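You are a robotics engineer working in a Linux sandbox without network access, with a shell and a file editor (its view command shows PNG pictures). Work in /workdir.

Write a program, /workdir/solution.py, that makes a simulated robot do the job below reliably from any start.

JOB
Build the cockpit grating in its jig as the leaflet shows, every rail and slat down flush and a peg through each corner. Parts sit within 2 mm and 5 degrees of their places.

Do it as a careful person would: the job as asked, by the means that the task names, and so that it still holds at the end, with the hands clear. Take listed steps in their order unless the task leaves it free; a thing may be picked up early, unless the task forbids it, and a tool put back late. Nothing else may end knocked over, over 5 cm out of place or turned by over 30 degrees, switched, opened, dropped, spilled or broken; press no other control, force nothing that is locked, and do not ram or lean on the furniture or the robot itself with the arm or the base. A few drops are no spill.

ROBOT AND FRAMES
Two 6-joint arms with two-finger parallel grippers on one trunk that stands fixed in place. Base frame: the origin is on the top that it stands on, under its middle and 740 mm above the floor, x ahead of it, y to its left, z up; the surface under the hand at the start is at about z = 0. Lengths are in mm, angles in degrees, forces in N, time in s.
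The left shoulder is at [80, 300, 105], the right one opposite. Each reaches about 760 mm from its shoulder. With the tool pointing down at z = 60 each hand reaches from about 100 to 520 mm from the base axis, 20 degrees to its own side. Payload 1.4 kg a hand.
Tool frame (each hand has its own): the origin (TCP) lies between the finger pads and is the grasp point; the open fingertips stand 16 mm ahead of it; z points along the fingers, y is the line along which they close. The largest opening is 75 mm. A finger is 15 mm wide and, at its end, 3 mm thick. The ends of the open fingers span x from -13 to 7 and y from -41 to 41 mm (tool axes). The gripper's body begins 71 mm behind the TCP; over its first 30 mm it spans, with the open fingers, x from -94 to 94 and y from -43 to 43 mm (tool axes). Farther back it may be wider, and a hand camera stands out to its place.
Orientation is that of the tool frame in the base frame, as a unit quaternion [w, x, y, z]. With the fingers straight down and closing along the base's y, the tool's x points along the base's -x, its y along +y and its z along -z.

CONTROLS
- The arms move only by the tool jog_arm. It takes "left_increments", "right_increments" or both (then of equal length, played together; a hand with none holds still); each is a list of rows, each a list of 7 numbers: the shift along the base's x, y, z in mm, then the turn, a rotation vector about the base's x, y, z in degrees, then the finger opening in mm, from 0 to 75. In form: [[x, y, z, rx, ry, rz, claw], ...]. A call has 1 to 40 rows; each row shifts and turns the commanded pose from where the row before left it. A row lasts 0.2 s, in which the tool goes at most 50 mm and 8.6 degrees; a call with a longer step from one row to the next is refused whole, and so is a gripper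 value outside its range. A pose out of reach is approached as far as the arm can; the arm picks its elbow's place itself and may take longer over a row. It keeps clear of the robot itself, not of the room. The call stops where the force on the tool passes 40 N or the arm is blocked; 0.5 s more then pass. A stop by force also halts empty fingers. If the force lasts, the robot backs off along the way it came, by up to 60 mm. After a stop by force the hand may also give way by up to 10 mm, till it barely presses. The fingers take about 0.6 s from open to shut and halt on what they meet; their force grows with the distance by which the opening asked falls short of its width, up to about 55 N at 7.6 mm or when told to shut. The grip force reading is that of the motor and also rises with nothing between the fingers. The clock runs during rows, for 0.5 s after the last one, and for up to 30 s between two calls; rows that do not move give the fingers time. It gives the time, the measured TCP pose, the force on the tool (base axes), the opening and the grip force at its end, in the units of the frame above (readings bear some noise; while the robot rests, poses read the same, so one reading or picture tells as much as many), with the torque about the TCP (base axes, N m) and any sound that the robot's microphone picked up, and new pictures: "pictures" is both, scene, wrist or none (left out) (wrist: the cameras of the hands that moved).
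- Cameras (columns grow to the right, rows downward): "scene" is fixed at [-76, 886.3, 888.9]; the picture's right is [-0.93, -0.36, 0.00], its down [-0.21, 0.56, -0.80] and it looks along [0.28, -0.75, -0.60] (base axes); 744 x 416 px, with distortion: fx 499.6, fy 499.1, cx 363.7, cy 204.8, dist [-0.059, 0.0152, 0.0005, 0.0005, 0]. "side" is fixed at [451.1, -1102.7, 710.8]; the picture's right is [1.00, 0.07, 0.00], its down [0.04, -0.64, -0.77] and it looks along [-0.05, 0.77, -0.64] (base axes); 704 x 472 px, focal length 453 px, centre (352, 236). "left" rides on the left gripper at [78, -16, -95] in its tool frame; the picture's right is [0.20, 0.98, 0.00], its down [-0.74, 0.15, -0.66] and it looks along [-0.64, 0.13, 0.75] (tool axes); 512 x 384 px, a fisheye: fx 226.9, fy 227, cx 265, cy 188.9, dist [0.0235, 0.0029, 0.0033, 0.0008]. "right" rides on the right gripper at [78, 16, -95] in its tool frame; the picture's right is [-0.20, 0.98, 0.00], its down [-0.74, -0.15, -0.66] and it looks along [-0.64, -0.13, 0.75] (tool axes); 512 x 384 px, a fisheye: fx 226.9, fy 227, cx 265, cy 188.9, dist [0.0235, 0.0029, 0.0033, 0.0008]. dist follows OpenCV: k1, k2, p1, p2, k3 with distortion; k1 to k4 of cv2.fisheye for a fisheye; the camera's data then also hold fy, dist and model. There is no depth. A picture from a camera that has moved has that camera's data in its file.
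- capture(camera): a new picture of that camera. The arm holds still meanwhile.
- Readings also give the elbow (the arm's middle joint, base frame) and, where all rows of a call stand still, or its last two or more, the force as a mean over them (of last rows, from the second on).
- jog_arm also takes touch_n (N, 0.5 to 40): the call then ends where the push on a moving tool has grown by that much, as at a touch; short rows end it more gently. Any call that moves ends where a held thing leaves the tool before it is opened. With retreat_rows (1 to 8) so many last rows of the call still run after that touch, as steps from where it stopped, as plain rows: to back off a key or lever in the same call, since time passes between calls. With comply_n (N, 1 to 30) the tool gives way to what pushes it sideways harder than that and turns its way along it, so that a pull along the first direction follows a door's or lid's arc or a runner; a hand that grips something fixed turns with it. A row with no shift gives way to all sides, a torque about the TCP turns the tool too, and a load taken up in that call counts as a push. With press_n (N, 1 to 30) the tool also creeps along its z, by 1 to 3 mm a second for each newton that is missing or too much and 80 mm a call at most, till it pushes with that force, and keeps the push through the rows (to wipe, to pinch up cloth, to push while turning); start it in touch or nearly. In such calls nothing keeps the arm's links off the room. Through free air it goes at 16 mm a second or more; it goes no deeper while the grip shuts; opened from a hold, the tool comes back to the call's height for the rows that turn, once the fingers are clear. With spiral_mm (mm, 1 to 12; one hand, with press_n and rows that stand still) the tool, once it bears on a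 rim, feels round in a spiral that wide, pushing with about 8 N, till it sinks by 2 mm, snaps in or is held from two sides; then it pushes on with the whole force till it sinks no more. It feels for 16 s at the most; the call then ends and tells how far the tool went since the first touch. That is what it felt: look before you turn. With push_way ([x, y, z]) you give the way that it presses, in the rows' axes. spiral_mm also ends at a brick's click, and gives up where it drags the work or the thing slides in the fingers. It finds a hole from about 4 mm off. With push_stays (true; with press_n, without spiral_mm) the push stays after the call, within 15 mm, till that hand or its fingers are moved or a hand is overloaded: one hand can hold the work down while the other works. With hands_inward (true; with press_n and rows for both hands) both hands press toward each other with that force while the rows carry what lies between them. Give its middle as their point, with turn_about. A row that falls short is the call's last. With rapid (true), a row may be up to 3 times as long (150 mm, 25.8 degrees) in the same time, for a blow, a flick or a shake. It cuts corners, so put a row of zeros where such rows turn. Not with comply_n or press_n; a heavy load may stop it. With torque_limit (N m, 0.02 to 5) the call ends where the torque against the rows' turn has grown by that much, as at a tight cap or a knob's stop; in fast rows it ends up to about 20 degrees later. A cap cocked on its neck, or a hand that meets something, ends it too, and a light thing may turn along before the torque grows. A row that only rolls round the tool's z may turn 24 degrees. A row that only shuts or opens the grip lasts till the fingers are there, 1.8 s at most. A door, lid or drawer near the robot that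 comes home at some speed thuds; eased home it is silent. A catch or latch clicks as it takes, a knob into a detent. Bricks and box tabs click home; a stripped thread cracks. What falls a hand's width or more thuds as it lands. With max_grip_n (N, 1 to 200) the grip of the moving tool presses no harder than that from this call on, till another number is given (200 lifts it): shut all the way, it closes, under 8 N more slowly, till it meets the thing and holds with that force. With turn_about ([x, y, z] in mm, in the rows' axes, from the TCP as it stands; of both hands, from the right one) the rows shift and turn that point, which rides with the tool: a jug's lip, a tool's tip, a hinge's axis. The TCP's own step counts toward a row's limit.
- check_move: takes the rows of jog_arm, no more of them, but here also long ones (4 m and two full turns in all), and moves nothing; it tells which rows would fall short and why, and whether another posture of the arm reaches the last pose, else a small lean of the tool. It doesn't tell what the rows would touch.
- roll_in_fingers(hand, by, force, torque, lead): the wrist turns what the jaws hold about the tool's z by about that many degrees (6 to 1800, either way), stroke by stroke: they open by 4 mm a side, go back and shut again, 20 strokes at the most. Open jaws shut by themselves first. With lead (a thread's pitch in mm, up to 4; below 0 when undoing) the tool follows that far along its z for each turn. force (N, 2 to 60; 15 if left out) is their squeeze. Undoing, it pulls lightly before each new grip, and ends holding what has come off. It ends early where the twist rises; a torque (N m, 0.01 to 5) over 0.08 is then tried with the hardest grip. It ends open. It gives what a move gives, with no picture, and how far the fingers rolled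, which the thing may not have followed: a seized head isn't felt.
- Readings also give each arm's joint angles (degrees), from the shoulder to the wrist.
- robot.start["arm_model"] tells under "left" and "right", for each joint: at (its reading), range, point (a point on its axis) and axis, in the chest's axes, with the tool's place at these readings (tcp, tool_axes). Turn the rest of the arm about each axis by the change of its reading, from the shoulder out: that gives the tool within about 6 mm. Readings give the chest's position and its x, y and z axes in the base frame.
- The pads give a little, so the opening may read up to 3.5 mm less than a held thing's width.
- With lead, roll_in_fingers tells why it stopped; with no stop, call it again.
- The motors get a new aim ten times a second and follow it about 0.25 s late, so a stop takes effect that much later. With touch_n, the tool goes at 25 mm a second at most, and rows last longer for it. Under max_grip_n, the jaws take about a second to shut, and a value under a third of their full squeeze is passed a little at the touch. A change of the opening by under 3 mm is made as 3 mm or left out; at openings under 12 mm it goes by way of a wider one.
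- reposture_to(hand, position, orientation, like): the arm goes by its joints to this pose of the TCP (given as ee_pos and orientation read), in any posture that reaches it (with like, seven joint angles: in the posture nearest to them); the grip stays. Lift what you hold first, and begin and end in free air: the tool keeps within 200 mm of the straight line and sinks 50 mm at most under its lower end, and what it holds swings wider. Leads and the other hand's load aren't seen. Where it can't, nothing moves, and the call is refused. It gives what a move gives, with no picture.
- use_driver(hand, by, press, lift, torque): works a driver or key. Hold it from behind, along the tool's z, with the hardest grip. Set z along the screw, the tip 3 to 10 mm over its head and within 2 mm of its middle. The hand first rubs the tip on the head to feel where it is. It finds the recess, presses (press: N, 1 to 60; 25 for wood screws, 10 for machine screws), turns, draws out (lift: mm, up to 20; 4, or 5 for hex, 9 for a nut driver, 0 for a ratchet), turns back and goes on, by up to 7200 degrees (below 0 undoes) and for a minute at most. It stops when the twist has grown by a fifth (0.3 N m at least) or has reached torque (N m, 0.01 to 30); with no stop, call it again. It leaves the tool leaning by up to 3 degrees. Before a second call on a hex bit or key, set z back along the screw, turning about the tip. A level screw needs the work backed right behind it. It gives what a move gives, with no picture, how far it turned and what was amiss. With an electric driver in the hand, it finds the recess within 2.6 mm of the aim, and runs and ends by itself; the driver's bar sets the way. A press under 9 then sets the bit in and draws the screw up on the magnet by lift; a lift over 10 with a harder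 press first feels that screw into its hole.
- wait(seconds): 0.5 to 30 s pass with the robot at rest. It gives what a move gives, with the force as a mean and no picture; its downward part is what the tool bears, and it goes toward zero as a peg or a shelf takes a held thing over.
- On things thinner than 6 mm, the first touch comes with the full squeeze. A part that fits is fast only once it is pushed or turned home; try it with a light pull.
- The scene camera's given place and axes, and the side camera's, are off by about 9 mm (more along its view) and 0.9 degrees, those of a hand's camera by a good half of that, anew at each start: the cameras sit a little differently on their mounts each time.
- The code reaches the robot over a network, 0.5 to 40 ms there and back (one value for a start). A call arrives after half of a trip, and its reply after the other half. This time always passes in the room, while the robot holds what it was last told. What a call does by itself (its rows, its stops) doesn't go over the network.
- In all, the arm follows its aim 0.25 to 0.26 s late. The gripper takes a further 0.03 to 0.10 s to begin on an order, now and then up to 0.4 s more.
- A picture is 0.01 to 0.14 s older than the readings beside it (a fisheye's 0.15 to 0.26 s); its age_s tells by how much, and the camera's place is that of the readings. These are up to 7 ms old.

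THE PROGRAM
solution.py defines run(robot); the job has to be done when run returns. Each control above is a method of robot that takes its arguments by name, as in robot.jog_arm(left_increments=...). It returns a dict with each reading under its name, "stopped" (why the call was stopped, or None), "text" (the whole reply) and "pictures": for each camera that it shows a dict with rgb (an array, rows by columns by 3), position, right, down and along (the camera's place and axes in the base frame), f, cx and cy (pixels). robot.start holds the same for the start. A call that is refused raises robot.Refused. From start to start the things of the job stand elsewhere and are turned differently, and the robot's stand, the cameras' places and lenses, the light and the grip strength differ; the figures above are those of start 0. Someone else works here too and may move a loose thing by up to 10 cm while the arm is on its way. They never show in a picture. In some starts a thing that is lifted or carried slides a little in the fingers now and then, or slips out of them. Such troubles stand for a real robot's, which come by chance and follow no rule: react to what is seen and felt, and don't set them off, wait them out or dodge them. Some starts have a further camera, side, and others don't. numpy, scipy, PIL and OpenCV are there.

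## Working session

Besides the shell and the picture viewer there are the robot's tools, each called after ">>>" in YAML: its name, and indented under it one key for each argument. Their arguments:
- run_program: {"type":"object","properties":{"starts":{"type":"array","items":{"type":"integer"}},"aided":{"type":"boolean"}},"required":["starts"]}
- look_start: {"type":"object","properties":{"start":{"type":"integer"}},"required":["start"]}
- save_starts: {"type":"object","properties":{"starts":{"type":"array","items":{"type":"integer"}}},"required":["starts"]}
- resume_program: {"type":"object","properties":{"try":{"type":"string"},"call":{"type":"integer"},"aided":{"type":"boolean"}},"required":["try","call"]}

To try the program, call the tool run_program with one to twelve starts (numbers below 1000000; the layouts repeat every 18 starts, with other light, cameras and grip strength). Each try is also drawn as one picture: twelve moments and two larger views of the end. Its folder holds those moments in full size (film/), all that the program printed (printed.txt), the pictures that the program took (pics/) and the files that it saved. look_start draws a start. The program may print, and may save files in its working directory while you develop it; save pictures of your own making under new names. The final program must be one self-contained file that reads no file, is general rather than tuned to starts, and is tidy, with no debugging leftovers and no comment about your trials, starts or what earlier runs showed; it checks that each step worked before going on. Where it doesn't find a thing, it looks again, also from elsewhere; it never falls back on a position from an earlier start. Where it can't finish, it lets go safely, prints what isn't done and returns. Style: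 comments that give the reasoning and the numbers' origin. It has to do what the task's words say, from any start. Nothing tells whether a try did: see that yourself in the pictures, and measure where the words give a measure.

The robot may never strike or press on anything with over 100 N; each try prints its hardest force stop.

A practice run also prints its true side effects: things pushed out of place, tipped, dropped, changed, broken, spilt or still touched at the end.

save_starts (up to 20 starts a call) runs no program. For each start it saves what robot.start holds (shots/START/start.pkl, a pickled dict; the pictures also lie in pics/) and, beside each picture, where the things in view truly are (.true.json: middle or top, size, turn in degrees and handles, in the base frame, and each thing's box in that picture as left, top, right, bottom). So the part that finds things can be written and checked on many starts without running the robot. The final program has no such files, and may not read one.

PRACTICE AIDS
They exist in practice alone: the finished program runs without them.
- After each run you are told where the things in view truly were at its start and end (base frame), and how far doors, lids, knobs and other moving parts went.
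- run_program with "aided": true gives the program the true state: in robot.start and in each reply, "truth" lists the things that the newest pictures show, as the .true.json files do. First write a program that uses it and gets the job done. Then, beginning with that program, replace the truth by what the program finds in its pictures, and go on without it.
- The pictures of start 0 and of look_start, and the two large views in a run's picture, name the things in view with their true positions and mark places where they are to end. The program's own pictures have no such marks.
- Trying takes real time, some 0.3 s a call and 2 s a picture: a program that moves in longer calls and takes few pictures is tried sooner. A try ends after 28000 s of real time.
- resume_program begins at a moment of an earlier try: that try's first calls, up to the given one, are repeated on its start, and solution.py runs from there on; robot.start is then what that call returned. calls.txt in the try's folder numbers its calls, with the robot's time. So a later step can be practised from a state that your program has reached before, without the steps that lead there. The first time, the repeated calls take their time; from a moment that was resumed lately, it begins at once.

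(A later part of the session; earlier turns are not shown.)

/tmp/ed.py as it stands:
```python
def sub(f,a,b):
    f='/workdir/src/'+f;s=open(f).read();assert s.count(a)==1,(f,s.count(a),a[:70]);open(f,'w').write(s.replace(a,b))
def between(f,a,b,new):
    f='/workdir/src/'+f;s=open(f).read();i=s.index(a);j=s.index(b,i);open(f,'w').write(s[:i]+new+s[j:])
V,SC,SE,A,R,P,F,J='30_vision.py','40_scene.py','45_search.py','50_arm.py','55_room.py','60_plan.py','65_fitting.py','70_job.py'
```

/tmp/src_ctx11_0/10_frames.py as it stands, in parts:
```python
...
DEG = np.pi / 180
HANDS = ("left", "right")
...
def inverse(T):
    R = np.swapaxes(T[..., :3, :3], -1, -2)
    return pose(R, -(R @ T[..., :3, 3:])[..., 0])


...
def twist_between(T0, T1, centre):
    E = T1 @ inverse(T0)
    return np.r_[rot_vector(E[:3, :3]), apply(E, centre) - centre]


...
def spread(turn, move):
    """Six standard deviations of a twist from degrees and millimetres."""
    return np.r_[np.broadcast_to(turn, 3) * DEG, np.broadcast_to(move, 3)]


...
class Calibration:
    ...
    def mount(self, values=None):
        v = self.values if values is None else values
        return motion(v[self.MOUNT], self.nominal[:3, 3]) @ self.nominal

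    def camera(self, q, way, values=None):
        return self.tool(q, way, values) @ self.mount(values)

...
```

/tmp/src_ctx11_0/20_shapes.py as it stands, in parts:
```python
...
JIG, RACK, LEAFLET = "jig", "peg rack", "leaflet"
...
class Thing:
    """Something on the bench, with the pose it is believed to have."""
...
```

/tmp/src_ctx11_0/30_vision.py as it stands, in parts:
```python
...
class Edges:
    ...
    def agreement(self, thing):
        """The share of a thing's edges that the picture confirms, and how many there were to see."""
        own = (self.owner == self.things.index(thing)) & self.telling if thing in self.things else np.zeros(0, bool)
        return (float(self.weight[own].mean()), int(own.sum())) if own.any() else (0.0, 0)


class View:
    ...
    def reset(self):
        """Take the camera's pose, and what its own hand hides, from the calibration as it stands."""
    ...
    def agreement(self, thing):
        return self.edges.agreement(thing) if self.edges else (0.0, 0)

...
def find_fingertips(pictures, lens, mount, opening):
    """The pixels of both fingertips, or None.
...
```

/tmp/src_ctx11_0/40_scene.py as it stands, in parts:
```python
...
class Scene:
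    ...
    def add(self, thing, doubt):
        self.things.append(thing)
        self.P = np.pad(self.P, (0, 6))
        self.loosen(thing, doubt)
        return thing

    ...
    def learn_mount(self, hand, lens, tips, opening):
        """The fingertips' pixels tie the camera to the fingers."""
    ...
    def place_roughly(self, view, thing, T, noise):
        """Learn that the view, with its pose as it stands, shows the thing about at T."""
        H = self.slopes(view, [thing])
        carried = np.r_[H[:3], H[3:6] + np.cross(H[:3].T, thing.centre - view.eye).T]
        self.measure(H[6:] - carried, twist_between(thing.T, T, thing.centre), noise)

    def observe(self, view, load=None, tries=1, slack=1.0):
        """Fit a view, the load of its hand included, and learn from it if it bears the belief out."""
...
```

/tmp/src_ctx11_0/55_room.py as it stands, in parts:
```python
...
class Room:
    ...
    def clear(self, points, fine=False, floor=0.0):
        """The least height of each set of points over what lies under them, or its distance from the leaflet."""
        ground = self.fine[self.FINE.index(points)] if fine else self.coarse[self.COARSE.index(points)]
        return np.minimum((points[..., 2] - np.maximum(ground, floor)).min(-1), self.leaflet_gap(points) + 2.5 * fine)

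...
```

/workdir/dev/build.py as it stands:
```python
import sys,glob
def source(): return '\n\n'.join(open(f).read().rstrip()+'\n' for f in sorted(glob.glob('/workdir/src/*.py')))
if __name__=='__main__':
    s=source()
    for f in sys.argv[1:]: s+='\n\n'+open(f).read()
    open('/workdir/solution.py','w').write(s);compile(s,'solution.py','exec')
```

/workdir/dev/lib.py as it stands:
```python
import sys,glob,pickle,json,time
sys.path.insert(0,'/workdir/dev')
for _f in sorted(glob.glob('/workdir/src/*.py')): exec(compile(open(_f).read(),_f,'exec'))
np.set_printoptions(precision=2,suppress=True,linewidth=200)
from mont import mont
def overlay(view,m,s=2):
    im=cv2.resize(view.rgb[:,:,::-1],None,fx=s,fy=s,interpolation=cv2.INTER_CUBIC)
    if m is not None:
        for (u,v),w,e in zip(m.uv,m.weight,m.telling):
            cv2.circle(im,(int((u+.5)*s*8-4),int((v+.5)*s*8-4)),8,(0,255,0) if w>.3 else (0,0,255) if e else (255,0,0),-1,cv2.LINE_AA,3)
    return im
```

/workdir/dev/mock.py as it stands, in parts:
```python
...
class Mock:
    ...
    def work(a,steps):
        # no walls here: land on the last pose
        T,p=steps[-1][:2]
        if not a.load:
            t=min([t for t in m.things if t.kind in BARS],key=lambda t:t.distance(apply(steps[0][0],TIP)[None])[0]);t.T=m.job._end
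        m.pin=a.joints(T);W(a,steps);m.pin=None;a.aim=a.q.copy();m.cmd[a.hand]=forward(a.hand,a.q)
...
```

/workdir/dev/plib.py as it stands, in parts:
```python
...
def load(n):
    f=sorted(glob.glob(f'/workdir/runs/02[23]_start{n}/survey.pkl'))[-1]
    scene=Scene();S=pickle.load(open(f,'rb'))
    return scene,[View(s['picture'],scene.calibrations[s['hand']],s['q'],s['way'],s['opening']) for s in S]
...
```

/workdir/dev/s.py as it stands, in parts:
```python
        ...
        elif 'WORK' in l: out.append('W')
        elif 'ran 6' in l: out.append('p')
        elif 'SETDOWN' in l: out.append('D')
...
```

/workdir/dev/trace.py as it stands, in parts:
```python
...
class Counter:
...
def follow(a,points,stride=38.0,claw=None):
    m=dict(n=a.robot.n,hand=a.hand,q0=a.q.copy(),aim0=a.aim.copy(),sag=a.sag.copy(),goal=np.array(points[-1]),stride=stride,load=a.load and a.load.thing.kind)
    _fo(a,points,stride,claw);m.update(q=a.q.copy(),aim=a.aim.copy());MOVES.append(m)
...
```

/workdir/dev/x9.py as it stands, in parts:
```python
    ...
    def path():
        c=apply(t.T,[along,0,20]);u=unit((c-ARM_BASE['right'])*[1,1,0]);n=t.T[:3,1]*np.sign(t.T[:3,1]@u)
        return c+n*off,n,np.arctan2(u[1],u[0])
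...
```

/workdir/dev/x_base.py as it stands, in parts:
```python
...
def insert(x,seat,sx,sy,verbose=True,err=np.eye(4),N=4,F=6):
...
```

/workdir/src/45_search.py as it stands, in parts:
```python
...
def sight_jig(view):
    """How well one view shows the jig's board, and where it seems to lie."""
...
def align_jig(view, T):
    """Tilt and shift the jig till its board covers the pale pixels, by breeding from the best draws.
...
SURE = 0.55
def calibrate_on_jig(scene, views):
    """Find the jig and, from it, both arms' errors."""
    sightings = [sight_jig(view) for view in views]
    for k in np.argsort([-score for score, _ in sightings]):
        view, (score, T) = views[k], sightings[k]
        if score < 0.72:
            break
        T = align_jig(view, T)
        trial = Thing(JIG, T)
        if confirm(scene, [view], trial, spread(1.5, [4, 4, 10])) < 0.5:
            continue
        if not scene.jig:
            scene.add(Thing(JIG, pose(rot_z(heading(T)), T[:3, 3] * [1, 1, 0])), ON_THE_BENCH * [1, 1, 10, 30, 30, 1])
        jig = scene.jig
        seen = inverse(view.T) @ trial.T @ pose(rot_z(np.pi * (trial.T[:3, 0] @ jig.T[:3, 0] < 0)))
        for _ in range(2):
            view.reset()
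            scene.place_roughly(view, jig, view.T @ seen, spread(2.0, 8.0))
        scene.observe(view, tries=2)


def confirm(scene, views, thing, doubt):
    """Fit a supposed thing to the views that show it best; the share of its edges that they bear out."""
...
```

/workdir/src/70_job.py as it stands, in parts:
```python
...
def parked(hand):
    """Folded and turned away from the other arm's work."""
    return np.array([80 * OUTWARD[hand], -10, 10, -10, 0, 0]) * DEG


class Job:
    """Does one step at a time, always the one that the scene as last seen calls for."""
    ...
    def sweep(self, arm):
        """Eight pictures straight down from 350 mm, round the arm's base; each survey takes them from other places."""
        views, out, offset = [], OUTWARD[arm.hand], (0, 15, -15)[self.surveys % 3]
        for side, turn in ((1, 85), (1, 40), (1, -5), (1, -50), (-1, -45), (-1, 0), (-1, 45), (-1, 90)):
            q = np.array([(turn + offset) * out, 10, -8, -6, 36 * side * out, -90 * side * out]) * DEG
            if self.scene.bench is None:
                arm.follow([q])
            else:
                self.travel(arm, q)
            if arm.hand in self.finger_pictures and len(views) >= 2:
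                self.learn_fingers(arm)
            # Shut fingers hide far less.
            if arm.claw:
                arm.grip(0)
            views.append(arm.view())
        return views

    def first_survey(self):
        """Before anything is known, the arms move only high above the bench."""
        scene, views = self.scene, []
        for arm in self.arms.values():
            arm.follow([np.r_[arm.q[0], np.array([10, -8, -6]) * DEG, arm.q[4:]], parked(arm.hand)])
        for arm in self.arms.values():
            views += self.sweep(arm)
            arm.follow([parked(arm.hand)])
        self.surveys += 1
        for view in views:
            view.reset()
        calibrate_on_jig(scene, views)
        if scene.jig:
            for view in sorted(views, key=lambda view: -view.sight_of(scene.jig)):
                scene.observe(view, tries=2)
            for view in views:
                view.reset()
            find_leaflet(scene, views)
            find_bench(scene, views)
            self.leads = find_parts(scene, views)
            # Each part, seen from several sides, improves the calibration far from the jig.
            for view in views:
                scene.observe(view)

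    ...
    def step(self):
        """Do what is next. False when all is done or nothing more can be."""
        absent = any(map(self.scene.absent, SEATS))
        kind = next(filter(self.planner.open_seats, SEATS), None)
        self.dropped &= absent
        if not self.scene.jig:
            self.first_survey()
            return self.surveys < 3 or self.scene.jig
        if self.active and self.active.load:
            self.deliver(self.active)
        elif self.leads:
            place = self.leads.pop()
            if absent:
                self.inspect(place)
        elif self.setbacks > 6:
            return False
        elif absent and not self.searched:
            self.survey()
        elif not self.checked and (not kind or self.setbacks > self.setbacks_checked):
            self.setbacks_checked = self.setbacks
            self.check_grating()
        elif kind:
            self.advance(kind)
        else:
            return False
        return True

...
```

```bash
cd /workdir && sed -i "s/        if not a.load:$/        if not a.load and sys._getframe(1).f_code.co_name=='swing':/" dev/mock.py && grep -n "co_name" dev/mock.py && timeout 560 python dev/mock.py 3 > /tmp/m3.txt 2>&1; tail -n 4 /tmp/m3.txt | cut -c1-200; grep -E "FETCH|SETDOWN|MISHAP|LOST|SURV" dev/mockrun/out.txt | cut -c1-150 | head -50
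```

```text
108:        if not a.load and sys._getframe(1).f_code.co_name=='swing':
MOCK hit 373 right long rail [ 180. -763.   10.]
MOCK hit 551 right long bearer [372. 108.  10.]
The grating is built.
mock done: calls 903 pics 332 sim s 1668 real 324
#50 t79 SURVEYED absent {'long rail': 2, 'long bearer': 3} leads [] fingers []
#83 t141 SURVEYED absent {'long rail': 1, 'long bearer': 3} leads [] fingers []
#83 t141 FETCH lr(309,-13) right tip [29.5 -0.   4.2] tilt 0 askew 0 spots 0 q [ 46.  33.  -4. -28.   0. -51.]
#139 t241 SURVEYED absent {'long rail': 1, 'long bearer': 3} leads [[346.0, 124.0, 10.0]] fingers []
#189 t347 SURVEYED absent {'long rail': 1, 'long bearer': 3} leads [[347.0, 123.0, 10.0]] fingers []
#230 t436 SURVEYED absent {'long rail': 1, 'long bearer': 3} leads [] fingers []
#264 t504 SURVEYED absent {'long rail': 1, 'long bearer': 3} leads [] fingers []
#298 t570 SURVEYED absent {'long rail': 1, 'long bearer': 3} leads [] fingers []
#332 t636 SURVEYED absent {'long rail': 1, 'long bearer': 3} leads [[345.0, 124.0, 10.0]] fingers []
#337 t648 FETCH lr(367,25) right tip [-25.5   0.    4.5] tilt 10 askew -0 spots 0 q [ 46.  42. -20. -29.  -7. -43.]
   #340 t657 LOST lb(349,85)
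   #340 t657 LOST lr(368,25)
   #340 t657 LOST lb(316,218)
   #340 t657 MISHAP Mishap: something has been moved
#351 t682 FETCH lr(370,60) right tip [-24.3   0.   10.5] tilt 10 askew -0 spots 118 q [ 49.  50. -36. -21.  -7. -47.]
#363 t706 SETDOWN [329.1 -695.1 23.0|-24.1 141.6 -90.2] 3.5
   #365 t713 LOST sr(309,-484)
   #365 t713 MISHAP Mishap: something has been moved
#365 t713 SETDOWN [193.5 -738.1 23.0|-2.2 151.1 -96.2] 3.5
   #376 t728 LOST lr(190,-746)
#382 t747 FETCH lr(177,-748) right tip [12.5  0.   4.2] tilt 0 askew -0 spots 0 q [-83.  42. -20. -22.   0. -97.]
#406 t786 FETCH sr(294,-473) right tip [29.5 -0.   4.2] tilt 0 askew 0 spots 0 q [-38.  12.  26. -37.   0. -55.]
   #408 t788 LOST cp(102,-413)
   #408 t788 MISHAP Mishap: something has been moved
#412 t794 FETCH sr(294,-473) right tip [29.5 -0.   4.2] tilt 0 askew 0 spots 0 q [-38.  12.  26. -37.   0. -55.]
#432 t825 FETCH sr(185,-310) right tip [33.7 -0.   4.5] tilt 10 askew -0 spots 0 q [ 18. -23.  60. -33.  -9.  70.]
#455 t862 FETCH cp(407,-530) right tip [-4.   0.  19.2] tilt 0 askew -0 spots 0 q [-28.  42. -23. -19.   0.  46.]
#475 t890 FETCH cp(233,-518) right tip [-4.   0.  19.2] tilt 0 askew 0 spots 0 q [-42.  10.  25. -34.   0.  58.]
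#495 t918 FETCH cp(97,-403) right tip [-6.9  0.  21.1] tilt 20 askew 0 spots 0 q [-90.  -6.  49. -23.   9. -25.]
#518 t954 FETCH cp(581,-517) right tip [-8.1  0.  22.4] tilt 30 askew -0 spots 0 q [-10.  63. -51. -21. -29. 108.]
#541 t989 FETCH lb(443,131) right tip [-60.6   0.    5. ] tilt 30 askew -0 spots 0 q [ 56.  57. -44. -31. -24. -50.]
   #552 t1006 LOST lb(443,131)
   #552 t1006 MISHAP Mishap: the grip missed
   #556 t1019 LOST lb(313,257)
   #556 t1019 LOST lb(448,172)
   #563 t1039 LOST lb(317,255)
#565 t1041 FETCH lb(353,91) right tip [-25.5   0.    4.5] tilt 10 askew -0 spots 0 q [ 53.  55. -43. -18.  -8. -50.]
   #568 t1051 LOST lb(353,91)
   #568 t1051 LOST lb(322,223)
   #568 t1051 MISHAP Mishap: something has been moved
#573 t1063 FETCH lb(354,80) right tip [-25.5   0.    4.5] tilt 10 askew -0 spots 0 q [ 52.  52. -37. -21.  -7. -49.]
   #576 t1072 LOST lb(315,212)
   #576 t1072 LOST lb(354,80)
   #576 t1072 MISHAP Mishap: something has been moved
   #579 t1082 LOST lb(450,128)
   #586 t1097 LOST lb(453,144)
#591 t1115 FETCH lb(352,95) right tip [-22.    0.    4.8] tilt 20 askew -0 spots 0 q [ 56.  47. -28. -31. -16. -52.]
   #595 t1131 LOST lb(352,95)
   #595 t1131 MISHAP Mishap: something has been moved
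#600 t1147 FETCH lb(353,125) right tip [-22.    0.    4.8] tilt 20 askew -0 spots 0 q [ 58.  56. -45. -22. -16. -54.]
```

```bash
cd /workdir && sed -n 1,62p dev/mock.py | cut -c1-260; grep -h "SURVEYED" runs/0{27,29,30,34}_*/out.txt | grep -E "^#(4|5|6)[0-9] " | cut -c1-100 | sort | uniq -c | sort -rn | head -20
```

```text
"""Offline stand-in for the robot: kinematics with friction, crude grasping, ray-cast pictures. Only for catching logic errors."""
import sys,os,pickle,numpy as np,cv2,json,time
sys.path.insert(0,'/workdir/dev')
import layouts
G={}
exec(compile(open('/workdir/solution.py').read(),'solution.py','exec'),G)
globals().update({k:v for k,v in G.items() if not k.startswith('__')})
from scipy.spatial.transform import Rotation as Rot
class Mock:
    class Refused(Exception): pass
    def __init__(s,n,seed=0,aided=False):
        s.rng=rng=np.random.default_rng(seed+n);s.st=pickle.load(open(f'/workdir/shots/{n%18}/start.pkl','rb'));s.aided=aided
        th,s.bench=pickle.load(open(f'/workdir/dev/world_{n%18}.pkl','rb'));s.things=[Thing(k,T) for k,T in th]
        if n==7: s.things.append(Thing(PEG,shift(740,-413)))
        for t in s.things:
            if t.kind==LEAFLET: t.T=pose(rot_z(heading(t.T)),t.T[:3,3]*[1,1,0])@LEAFLET_LEAN
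        s.cal={h:Calibration(h) for h in HANDS}
        for c in s.cal.values(): c.values=Calibration.USUAL+rng.normal(size=27)*Calibration.SPREAD*.6
        s.q={h:read_joints(s.st,h) for h in HANDS};s.cmd={h:forward(h,s.q[h]) for h in HANDS};s.way={h:np.zeros(6) for h in HANDS}
        s.open={h:75. for h in HANDS};s.held={h:None for h in HANDS};s.t=0;s.calls=0;s.pics=0;s.warn=set();s.pin=None
        s.start=s.reply();s.start['pictures']=dict(s.st['pictures'])
        for h in HANDS: s.start['pictures'][h]=s.render(h)
    def tool(s,h): return s.cal[h].tool(s.q[h],s.way[h])
    def reply(s,text=''):
        o={'stopped':None,'text':text,'time_s':round(s.t,1),'pictures':{}}
        for h in HANDS:
            q=s.q[h];T=forward(h,q);x,y,z,w=Rot.from_matrix(T[:3,:3]).as_quat()
            a=q/DEG*READ_SIGN[h]+[0,0,90,90,90,0]
            o.update({h+'_ee_pos':list(T[:3,3].round(1)),h+'_orientation':list(np.round([w,x,y,z],3)),h+'_joint angles':list(np.insert(a,2,0).round(1)),
                      h+'_grip_width':round(s.open[h],1),h+'_contact_force':[0,0,0],h+'_mean force':[0,0,0],h+'_moment':[0,0,0],h+'_finger_force':50. if s.held[h] else 0.})
        if s.aided: o['truth']=[{'name':t.kind,'centre':list(t.centre.round()),'yaw':round(heading(t.T)/DEG),'tilt':0,'foot_top_z':[t.T[2,3],0]} for t in s.things if t.kind in (*BARS,PEG)]
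        return o
    def render(s,name):
        p=dict(s.st['pictures'][name]);lens=Lens(p);H,W=p['rgb'].shape[:2]
        T=s.cal[name].camera(s.q[name],s.way[name]) if name in HANDS else pose(np.array([p['right'],p['down'],p['along']]).T,p['position'])
        v,u=np.indices((H,W));rays=lens.rays(np.stack([u,v],-1).reshape(-1,2)+s.rng.uniform(-.3,.3,(H*W,2)))@T[:3,:3].T
        d,c,o=cast(s.things,T[:3,3],rays);im=PALETTE[c];at=T[:3,3]+rays*d[:,None]
        im[(o<0)&((at[:,:2]<s.bench.min(0)-8)|(at[:,:2]>s.bench.max(0)+8)).any(1)]=70;im=im.reshape(H,W,3).astype(np.float32)
        if name in HANDS: im[cv2.erode(gripper_mask(lens,s.cal[name].mount(),s.open[name],(H,W)).astype(np.uint8),np.ones((3,3)))>0]=30
        p['rgb']=(cv2.GaussianBlur(im,(0,0),.9)+s.rng.normal(size=im.shape)*1.5).clip(0,255).astype(np.uint8);s.pics+=1
        return p
    def capture(s,camera):
        s.calls+=1;return {'pictures':{camera:s.render(camera)},'text':'','stopped':None,**({'truth':s.reply()['truth']} if s.aided else {})}
    def wait(s,seconds): s.calls+=1;s.t+=seconds;return s.reply()
    def low(s,h,q):
        T=s.cal[h].tool(q,s.way[h]);pts=apply(T,[[0,s.open[h]/2+1,16],[0,-s.open[h]/2-1,16]]);d=pts[:,2].min()
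        jig=[t for t in s.things if t.kind==JIG][0]
        if s.held[h]:
            t,g=s.held[h];c=apply(T@g,t.middle);b=apply(T@g,t.shape.skin())[:,2].min()
            d=min(d,b-(BOARD_TOP if jig.distance(np.array([[*c[:2],5]]))[0]<0 else 0))
        elif s.open[h]<10:
            p=pts.mean(0)
            for t in s.things:
                if t.kind!=LEAFLET and t.distance(p[None])[0]<0: d=min(d,p[2]-t.T[2,3]-t.shape.hi[2])
        return d
    def jog_arm(s,left_increments=None,right_increments=None,pictures=None,**kw):
        s.calls+=1;text=''
        for h,rows in (('left',left_increments),('right',right_increments)):
            if rows is None: continue
            json.dumps(rows);assert 1<=len(rows)<=40
            for r in rows:
                if np.linalg.norm(r[:3])>50 or np.linalg.norm(r[3:6])>8.6 or not 0<=r[6]<=75: raise s.Refused(str(r))
      9 #50 t86 SURVEYED absent {} leads [] fingers []
      9 #50 t85 SURVEYED absent {} leads [] fingers []
      3 #50 t87 SURVEYED absent {} leads [] fingers []
      2 #50 t77 SURVEYED absent {} leads [] fingers []
      1 #50 t87 SURVEYED absent {} leads [[719.0, -845.0, 17.0]] fingers []
      1 #50 t86 SURVEYED absent {} leads [[637.0, -851.0, 17.0]] fingers []
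      1 #50 t85 SURVEYED absent {} leads [[470.0, 330.0, 17.0]] fingers []
      1 #50 t79 SURVEYED absent {} leads [] fingers []
      1 #50 t78 SURVEYED absent {} leads [] fingers []
      1 #50 t77 SURVEYED absent {} leads [[568.0, -393.0, 17.0], [572.0, -393.0, 6.0]] fingers []
      1 #50 t76 SURVEYED absent {} leads [] fingers []
```

```bash
cd /workdir && cat > dev/t61.py <<'EOF'
"""mock first survey: calibration errors"""
import sys;sys.path.insert(0,'/workdir/dev')
import mock,os,numpy as np
from mock import *
G=mock.G
os.makedirs('/tmp/mr',exist_ok=True);os.chdir('/tmp/mr')
_c=G['confirm'];_s=G['sight_jig'];LOG=[]
def confirm(scene,views,thing,doubt):
    s=_c(scene,views,thing,doubt)
    if thing.kind==JIG: LOG.append('%s%.2f'%(views[0].calibration.hand[0],s))
    return s
def sight(v):
    o=_s(v);SG.append('%s%.2f'%(v.calibration.hand[0],o[0]));return o
G['confirm']=confirm;G['sight_jig']=sight
G['find_parts']=lambda *a:[]
for n in map(int,sys.argv[1:]):
    LOG.clear();SG=[]
    m=Mock(n);j=Job(Counter(m));j.first_survey();out=''
    jig=[t for t in m.things if t.kind==JIG][0]
    for h in HANDS:
        q=np.array([20,10,-8,-6,36,-90])*DEG
        a=inverse(j.scene.jig.T)@j.scene.calibrations[h].camera(q,np.zeros(6));b=inverse(jig.T)@m.cal[h].camera(q,np.zeros(6))
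        d=twist_between(a,b,a[:3,3]);out+=' %s %.2fdeg %.1fmm'%(h,np.linalg.norm(d[:3])/DEG,np.linalg.norm(d[3:]))
    print(n,out,' '.join(SG),'|',' '.join(LOG),flush=True)
EOF
timeout 500 python dev/t61.py 3 21 39
```

```text
3  left 4.55deg 61.2mm right 0.20deg 2.1mm l0.00 l0.00 l0.00 l0.57 l0.71 l0.60 l0.58 l0.00 r0.56 r0.64 r0.00 r0.75 r0.00 r0.73 r0.78 r0.76 | r0.93 r0.82 r0.94 r0.95
21  left 0.14deg 3.4mm right 0.11deg 1.8mm l0.00 l0.00 l0.00 l0.68 l0.80 l0.62 l0.64 l0.00 r0.56 r0.59 r0.00 r0.76 r0.00 r0.75 r0.80 r0.76 | l0.94 r0.93 r0.95 r0.84 r0.95
39  left 0.20deg 3.8mm right 0.10deg 1.6mm l0.00 l0.00 l0.00 l0.64 l0.81 l0.65 l0.63 l0.00 r0.61 r0.00 r0.00 r0.75 r0.00 r0.70 r0.72 r0.72 | l0.94 r0.95 r0.00 r0.79
```

```bash
cd /workdir && cat > dev/t62.py <<'EOF'
"""jig sightings of the real surveys"""
exec(open('/workdir/dev/plib.py').read())
for n in map(int,sys.argv[1:]):
    scene,views=load(n);views=[v for v in views if v.opening<70];out=''
    for h in HANDS:
        own=[(sight_jig(v),v) for v in views if v.calibration.hand==h];own.sort(key=lambda e:-e[0][0]);out+=' '+h[0]
        for (s,T),v in own[:3]:
            if T is None: continue
            T=align_jig(v,T);t=Thing(JIG,T);out+=' %.2f/%.2f'%(s,confirm(scene,[v],t,spread(1.5,[4,4,10])))
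    print(n,out,flush=True)
EOF
(timeout 560 python dev/t62.py 0 1 2 3 4 5 6 7 > /tmp/a.txt 2>&1 & timeout 560 python dev/t62.py 8 9 10 12 13 14 15 16 17 > /tmp/b.txt 2>&1; wait); cat /tmp/a.txt /tmp/b.txt
```

```text
0  l 0.86/0.93 0.69/0.90 0.67/0.37 r 0.78/0.91 0.78/0.92 0.77/0.00
1  l 0.76/0.88 0.68/0.70 0.66/0.78 r 0.81/0.86 0.79/0.68 0.78/0.90
2  l 0.81/0.88 0.75/0.75 0.69/0.67 r 0.83/0.80 0.79/0.78 0.79/0.82
3  l 0.86/0.90 0.69/0.36 0.67/0.77 r 0.87/0.88 0.84/0.83 0.81/0.87
4  l 0.83/0.81 0.67/0.72 0.65/0.28 r 0.85/0.92 0.84/0.92 0.81/0.84
5  l 0.85/0.90 0.70/0.31 0.69/0.59 r 0.82/0.86 0.80/0.88 0.79/0.90
6  l 0.81/0.74 0.67/0.07 0.67/0.03 r 0.87/0.75 0.87/0.80 0.83/0.76
7  l 0.88/0.94 0.67/0.91 0.67/0.26 r 0.79/0.82 0.78/0.91 0.76/0.92
8  l 0.87/0.83 0.70/0.57 0.68/0.00 r 0.84/0.81 0.82/0.75 0.78/0.86
9  l 0.88/0.86 0.66/0.31 0.64/0.09 r 0.90/0.90 0.77/0.00 0.74/0.91
10  l 0.81/0.79 0.79/0.89 0.79/0.70 r 0.79/0.84 0.70/0.46 0.68/0.64
12  l 0.83/0.92 0.68/0.43 0.66/0.50 r 0.82/0.90 0.81/0.87 0.79/0.92
13  l 0.86/0.89 0.67/0.55 0.63/0.12 r 0.88/0.88 0.85/0.89 0.84/0.88
14  l 0.97/0.92 0.68/0.37 0.68/0.87 r 0.86/0.85 0.82/0.89 0.81/0.90
15  l 0.79/0.92 0.75/0.82 0.71/0.90 r 0.82/0.90 0.80/0.65 0.76/0.89
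16  l 0.80/0.90 0.70/0.54 0.68/0.36 r 0.90/0.90 0.83/0.89 0.81/0.86
17  l 0.86/0.91 0.69/0.39 0.69/0.88 r 0.86/0.84 0.83/0.81 0.82/0.89
```

```bash
cd /workdir && cat > /tmp/e1.py <<'EOF'
exec(open('/tmp/ed.py').read())
sub(SE,'''    """Find the jig and, from it, both arms' errors."""
    sightings = [sight_jig(view) for view in views]
''','''    """Find the jig and, from it, the arms' errors. Returns the hands for which that worked."""
    sightings, hands = [sight_jig(view) for view in views], set()
''')
sub(SE,'''            scene.place_roughly(view, jig, view.T @ seen, spread(2.0, 8.0))
        scene.observe(view, tries=2)
''','''            scene.place_roughly(view, jig, view.T @ seen, spread(2.0, 8.0))
        if scene.observe(view, tries=2) and view.agreement(jig)[0] > SURE:
            hands.add(view.calibration.hand)
    return hands
''')
sub(J,"(0, 15, -15)[self.surveys % 3]","(0, -15, 15)[self.surveys % 3]")
between(J,"        scene, views = self.scene, []\n","        if scene.jig:\n",'''        scene, views, pending = self.scene, [], list(self.arms.values())
        for arm in pending:
            arm.follow([np.r_[arm.q[0], np.array([10, -8, -6]) * DEG, arm.q[4:]], parked(arm.hand)])
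        # An arm whose pictures don't show the jig well takes others.
        while pending and self.surveys < 3:
            known = len(views)
            for arm in pending:
                views += self.sweep(arm)
                arm.follow([parked(arm.hand)])
            self.surveys += 1
            for view in views[known:]:
                view.reset()
            calibrated = calibrate_on_jig(scene, views[known:])
            pending = [arm for arm in pending if arm.hand not in calibrated]
''')
sub(J,"            return self.surveys < 3 or self.scene.jig\n","            return bool(self.scene.jig)\n")
EOF
python /tmp/e1.py; python dev/build.py dev/trace.py; timeout 560 python dev/t61.py 3 | cut -c1-300;  cat > dev/t63.py <<'EOF'
exec(open('/workdir/dev/plib.py').read())
for n in map(int,sys.argv[1:]):
    scene,views=load(n)
    for h in HANDS:
        own=[v for v in views if v.calibration.hand==h and v.opening>70];c=scene.calibrations[h]
        tips=find_fingertips([v.rgb for v in own],own[0].lens,c.mount(),own[0].opening)
        if tips is not None: scene.learn_mount(h,own[0].lens,tips,own[0].opening)
    views=[v for v in views if v.opening<70]
    for v in views: v.reset()
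    print(n,calibrate_on_jig(scene,views),[v.calibration.hand[0]+'%.2f'%v.agreement(scene.jig)[0] for v in views if v.edges],flush=True)
EOF
(timeout 400 python dev/t63.py 0 1 2 3 4 5 6 7 > /tmp/a.txt 2>&1 & timeout 400 python dev/t63.py 8 9 10 12 13 14 15 16 17 > /tmp/b.txt 2>&1; wait); cat /tmp/a.txt /tmp/b.txt
```

```text
3  left 5.86deg 69.5mm right 0.19deg 2.1mm l0.00 l0.00 l0.00 l0.57 l0.71 l0.60 l0.58 l0.00 r0.56 r0.64 r0.00 r0.75 r0.00 r0.73 r0.78 r0.76 l0.00 l0.00 l0.00 l0.67 l0.69 l0.70 l0.61 l0.00 l0.00 l0.00 l0.00 l0.00 l0.70 l0.57 l0.00 l0.00 | r0.93 r0.82 r0.94 r0.95
0 {'right', 'left'} ['l0.93', 'r0.92', 'r0.93', 'r0.89', 'r0.83']
1 {'right', 'left'} ['l0.88', 'r0.87', 'r0.92', 'r0.86']
2 {'right', 'left'} ['l0.89', 'l0.76', 'r0.88', 'r0.83', 'r0.81', 'r0.79']
3 {'right', 'left'} ['l0.90', 'r0.88', 'r0.90', 'r0.89', 'r0.84']
4 {'right', 'left'} ['l0.93', 'r0.92', 'r0.93', 'r0.87', 'r0.86']
5 {'right', 'left'} ['l0.91', 'r0.89', 'r0.91', 'r0.87', 'r0.82']
6 {'right', 'left'} ['l0.77', 'r0.75', 'r0.77', 'r0.81']
7 {'right', 'left'} ['l0.95', 'r0.92', 'r0.93', 'r0.83']
8 {'right', 'left'} ['l0.83', 'r0.89', 'r0.81', 'r0.82', 'r0.80']
9 {'right', 'left'} ['l0.86', 'r0.90', 'r0.92']
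10 {'right', 'left'} ['l0.80', 'l0.89', 'l0.74', 'l0.76', 'r0.85']
12 {'right', 'left'} ['l0.93', 'r0.90', 'r0.92', 'r0.87', 'r0.84']
13 {'right', 'left'} ['l0.90', 'r0.93', 'r0.94', 'r0.90', 'r0.89']
14 {'right', 'left'} ['l0.93', 'r0.89', 'r0.91', 'r0.86', 'r0.81']
15 {'right', 'left'} ['l0.91', 'l0.93', 'r0.89', 'r0.90', 'r0.82']
16 {'right', 'left'} ['l0.90', 'r0.91', 'r0.92', 'r0.82']
17 {'right', 'left'} ['l0.91', 'r0.90', 'r0.93', 'r0.85', 'r0.81']
```

```bash
cd /workdir && cat > /tmp/e1.py <<'EOF'
exec(open('/tmp/ed.py').read())
sub(SE,'''        if score < 0.72:
            break
''','''        # A poor sighting is only worth a try while there is no better.
        if score < (0.72 if view.calibration.hand in hands else 0.6):
            continue
''')
sub(SE,"spread(1.5, [4, 4, 10])) < 0.5:","spread(1.5, [4, 4, 10])) < SURE + 0.1:")
EOF
python /tmp/e1.py; python dev/build.py dev/trace.py; (timeout 560 python dev/t61.py 3 0 18 36 6 24 > /tmp/a.txt 2>&1 & timeout 560 python dev/t61.py 10 28 46 9 27 45 > /tmp/b.txt 2>&1; wait); cat /tmp/a.txt /tmp/b.txt | sed -E 's/ [lr]0\.00//g' | cut -c1-220
```

```text
3  left 0.18deg 3.3mm right 0.15deg 1.9mm l0.57 l0.71 l0.60 l0.58 r0.56 r0.64 r0.75 r0.73 r0.78 r0.76 l0.67 l0.69 l0.70 l0.61 l0.70 l0.57 | r0.93 r0.82 r0.94 r0.95 l0.27 l0.03 l0.03 l0.67
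0  left 0.11deg 3.1mm right 0.03deg 1.4mm l0.61 l0.84 l0.62 l0.64 r0.61 r0.75 r0.75 r0.79 r0.76 | l0.95 r0.91 r0.79 r0.95 r0.95
18  left 0.22deg 3.0mm right 0.14deg 1.9mm l0.60 l0.79 l0.61 r0.58 r0.60 r0.74 r0.69 r0.76 r0.75 | l0.95 r0.80 r0.79 r0.95
36  left 0.15deg 3.6mm right 0.06deg 1.9mm l0.65 l0.78 l0.64 l0.63 r0.59 r0.75 r0.70 r0.73 r0.71 | l0.94 r0.95
6  left 0.71deg 14.6mm right 0.18deg 2.2mm l0.56 l0.82 r0.62 r0.60 r0.82 r0.63 r0.81 r0.78 | r0.79 l0.75 r0.85 r0.80
24  left 0.45deg 6.9mm right 0.17deg 2.7mm l0.59 l0.75 r0.63 r0.59 r0.76 r0.60 r0.74 r0.75 | r0.80 r0.67 l0.77 r0.82
10  left 0.07deg 1.3mm right 0.09deg 0.8mm l0.59 l0.61 l0.75 l0.66 l0.79 l0.79 r0.60 r0.85 r0.58 r0.58 | r0.86 l0.82 l0.79 l0.85
28  left 0.05deg 1.3mm right 0.03deg 1.3mm l0.58 l0.64 l0.59 l0.74 l0.67 l0.77 l0.75 r0.60 r0.79 r0.60 | r0.87 l0.82 l0.76
46  left 0.13deg 1.0mm right 0.17deg 0.5mm l0.61 l0.78 l0.67 l0.76 l0.72 r0.65 r0.90 r0.63 r0.64 | r0.86 l0.84 l0.82
9  left 0.41deg 4.1mm right 0.11deg 1.5mm l0.65 l0.82 r0.60 r0.60 r0.57 r0.73 r0.66 r0.78 r0.75 | l0.90 r0.87 r0.79
27  left 0.33deg 5.0mm right 0.09deg 1.9mm l0.57 l0.86 r0.62 r0.57 r0.59 r0.85 r0.60 r0.78 r0.78 | l0.90 r0.93 r0.81 r0.88
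45  left 0.11deg 3.7mm right 0.16deg 2.0mm l0.61 l0.83 l0.58 r0.59 r0.59 r0.59 r0.78 r0.65 r0.81 r0.80 | l0.89 r0.88 r0.81 r0.93
```

```bash
cd /workdir && sed -i "s/elif 'ran 6' in l: out.append('p')/elif 'ran 2 ' in l: out.append('p')/" dev/s.py && (timeout 400 python dev/t63.py 0 1 2 3 4 5 6 7 > /tmp/a.txt 2>&1 & timeout 400 python dev/t63.py 8 9 10 12 13 14 15 16 17 > /tmp/b.txt 2>&1; wait); cat /tmp/a.txt /tmp/b.txt | cut -c1-60 | head -20; python dev/build.py dev/trace.py; cp -r src /tmp/src_run036
```

```text
0 {'right', 'left'} ['l0.93', 'r0.92', 'r0.93', 'r0.89']
1 {'right', 'left'} ['l0.88', 'r0.87', 'r0.92', 'r0.86']
2 {'right', 'left'} ['l0.89', 'l0.76', 'r0.88', 'r0.83', 'r0
3 {'right', 'left'} ['l0.90', 'r0.88', 'r0.90', 'r0.89', 'r0
4 {'right', 'left'} ['l0.93', 'r0.92', 'r0.93', 'r0.87']
5 {'right', 'left'} ['l0.91', 'r0.89', 'r0.91', 'r0.87', 'r0
6 {'right', 'left'} ['l0.77', 'r0.75', 'r0.77', 'r0.81']
7 {'right', 'left'} ['l0.95', 'r0.92', 'r0.93', 'r0.83']
8 {'right', 'left'} ['l0.83', 'r0.89', 'r0.81', 'r0.82', 'r0
9 {'right', 'left'} ['l0.86', 'r0.90', 'r0.92']
10 {'right', 'left'} ['l0.80', 'l0.89', 'l0.74', 'r0.85']
12 {'right', 'left'} ['l0.93', 'r0.90', 'r0.92', 'r0.87', 'r
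13 {'right', 'left'} ['l0.90', 'r0.93', 'r0.94', 'r0.90', 'r
14 {'right', 'left'} ['l0.93', 'r0.89', 'r0.91', 'r0.86', 'r
15 {'right', 'left'} ['l0.92', 'l0.93', 'r0.90', 'r0.90']
16 {'right', 'left'} ['l0.90', 'r0.91', 'r0.92', 'r0.82']
17 {'right', 'left'} ['l0.91', 'r0.90', 'r0.93', 'r0.85', 'r
```

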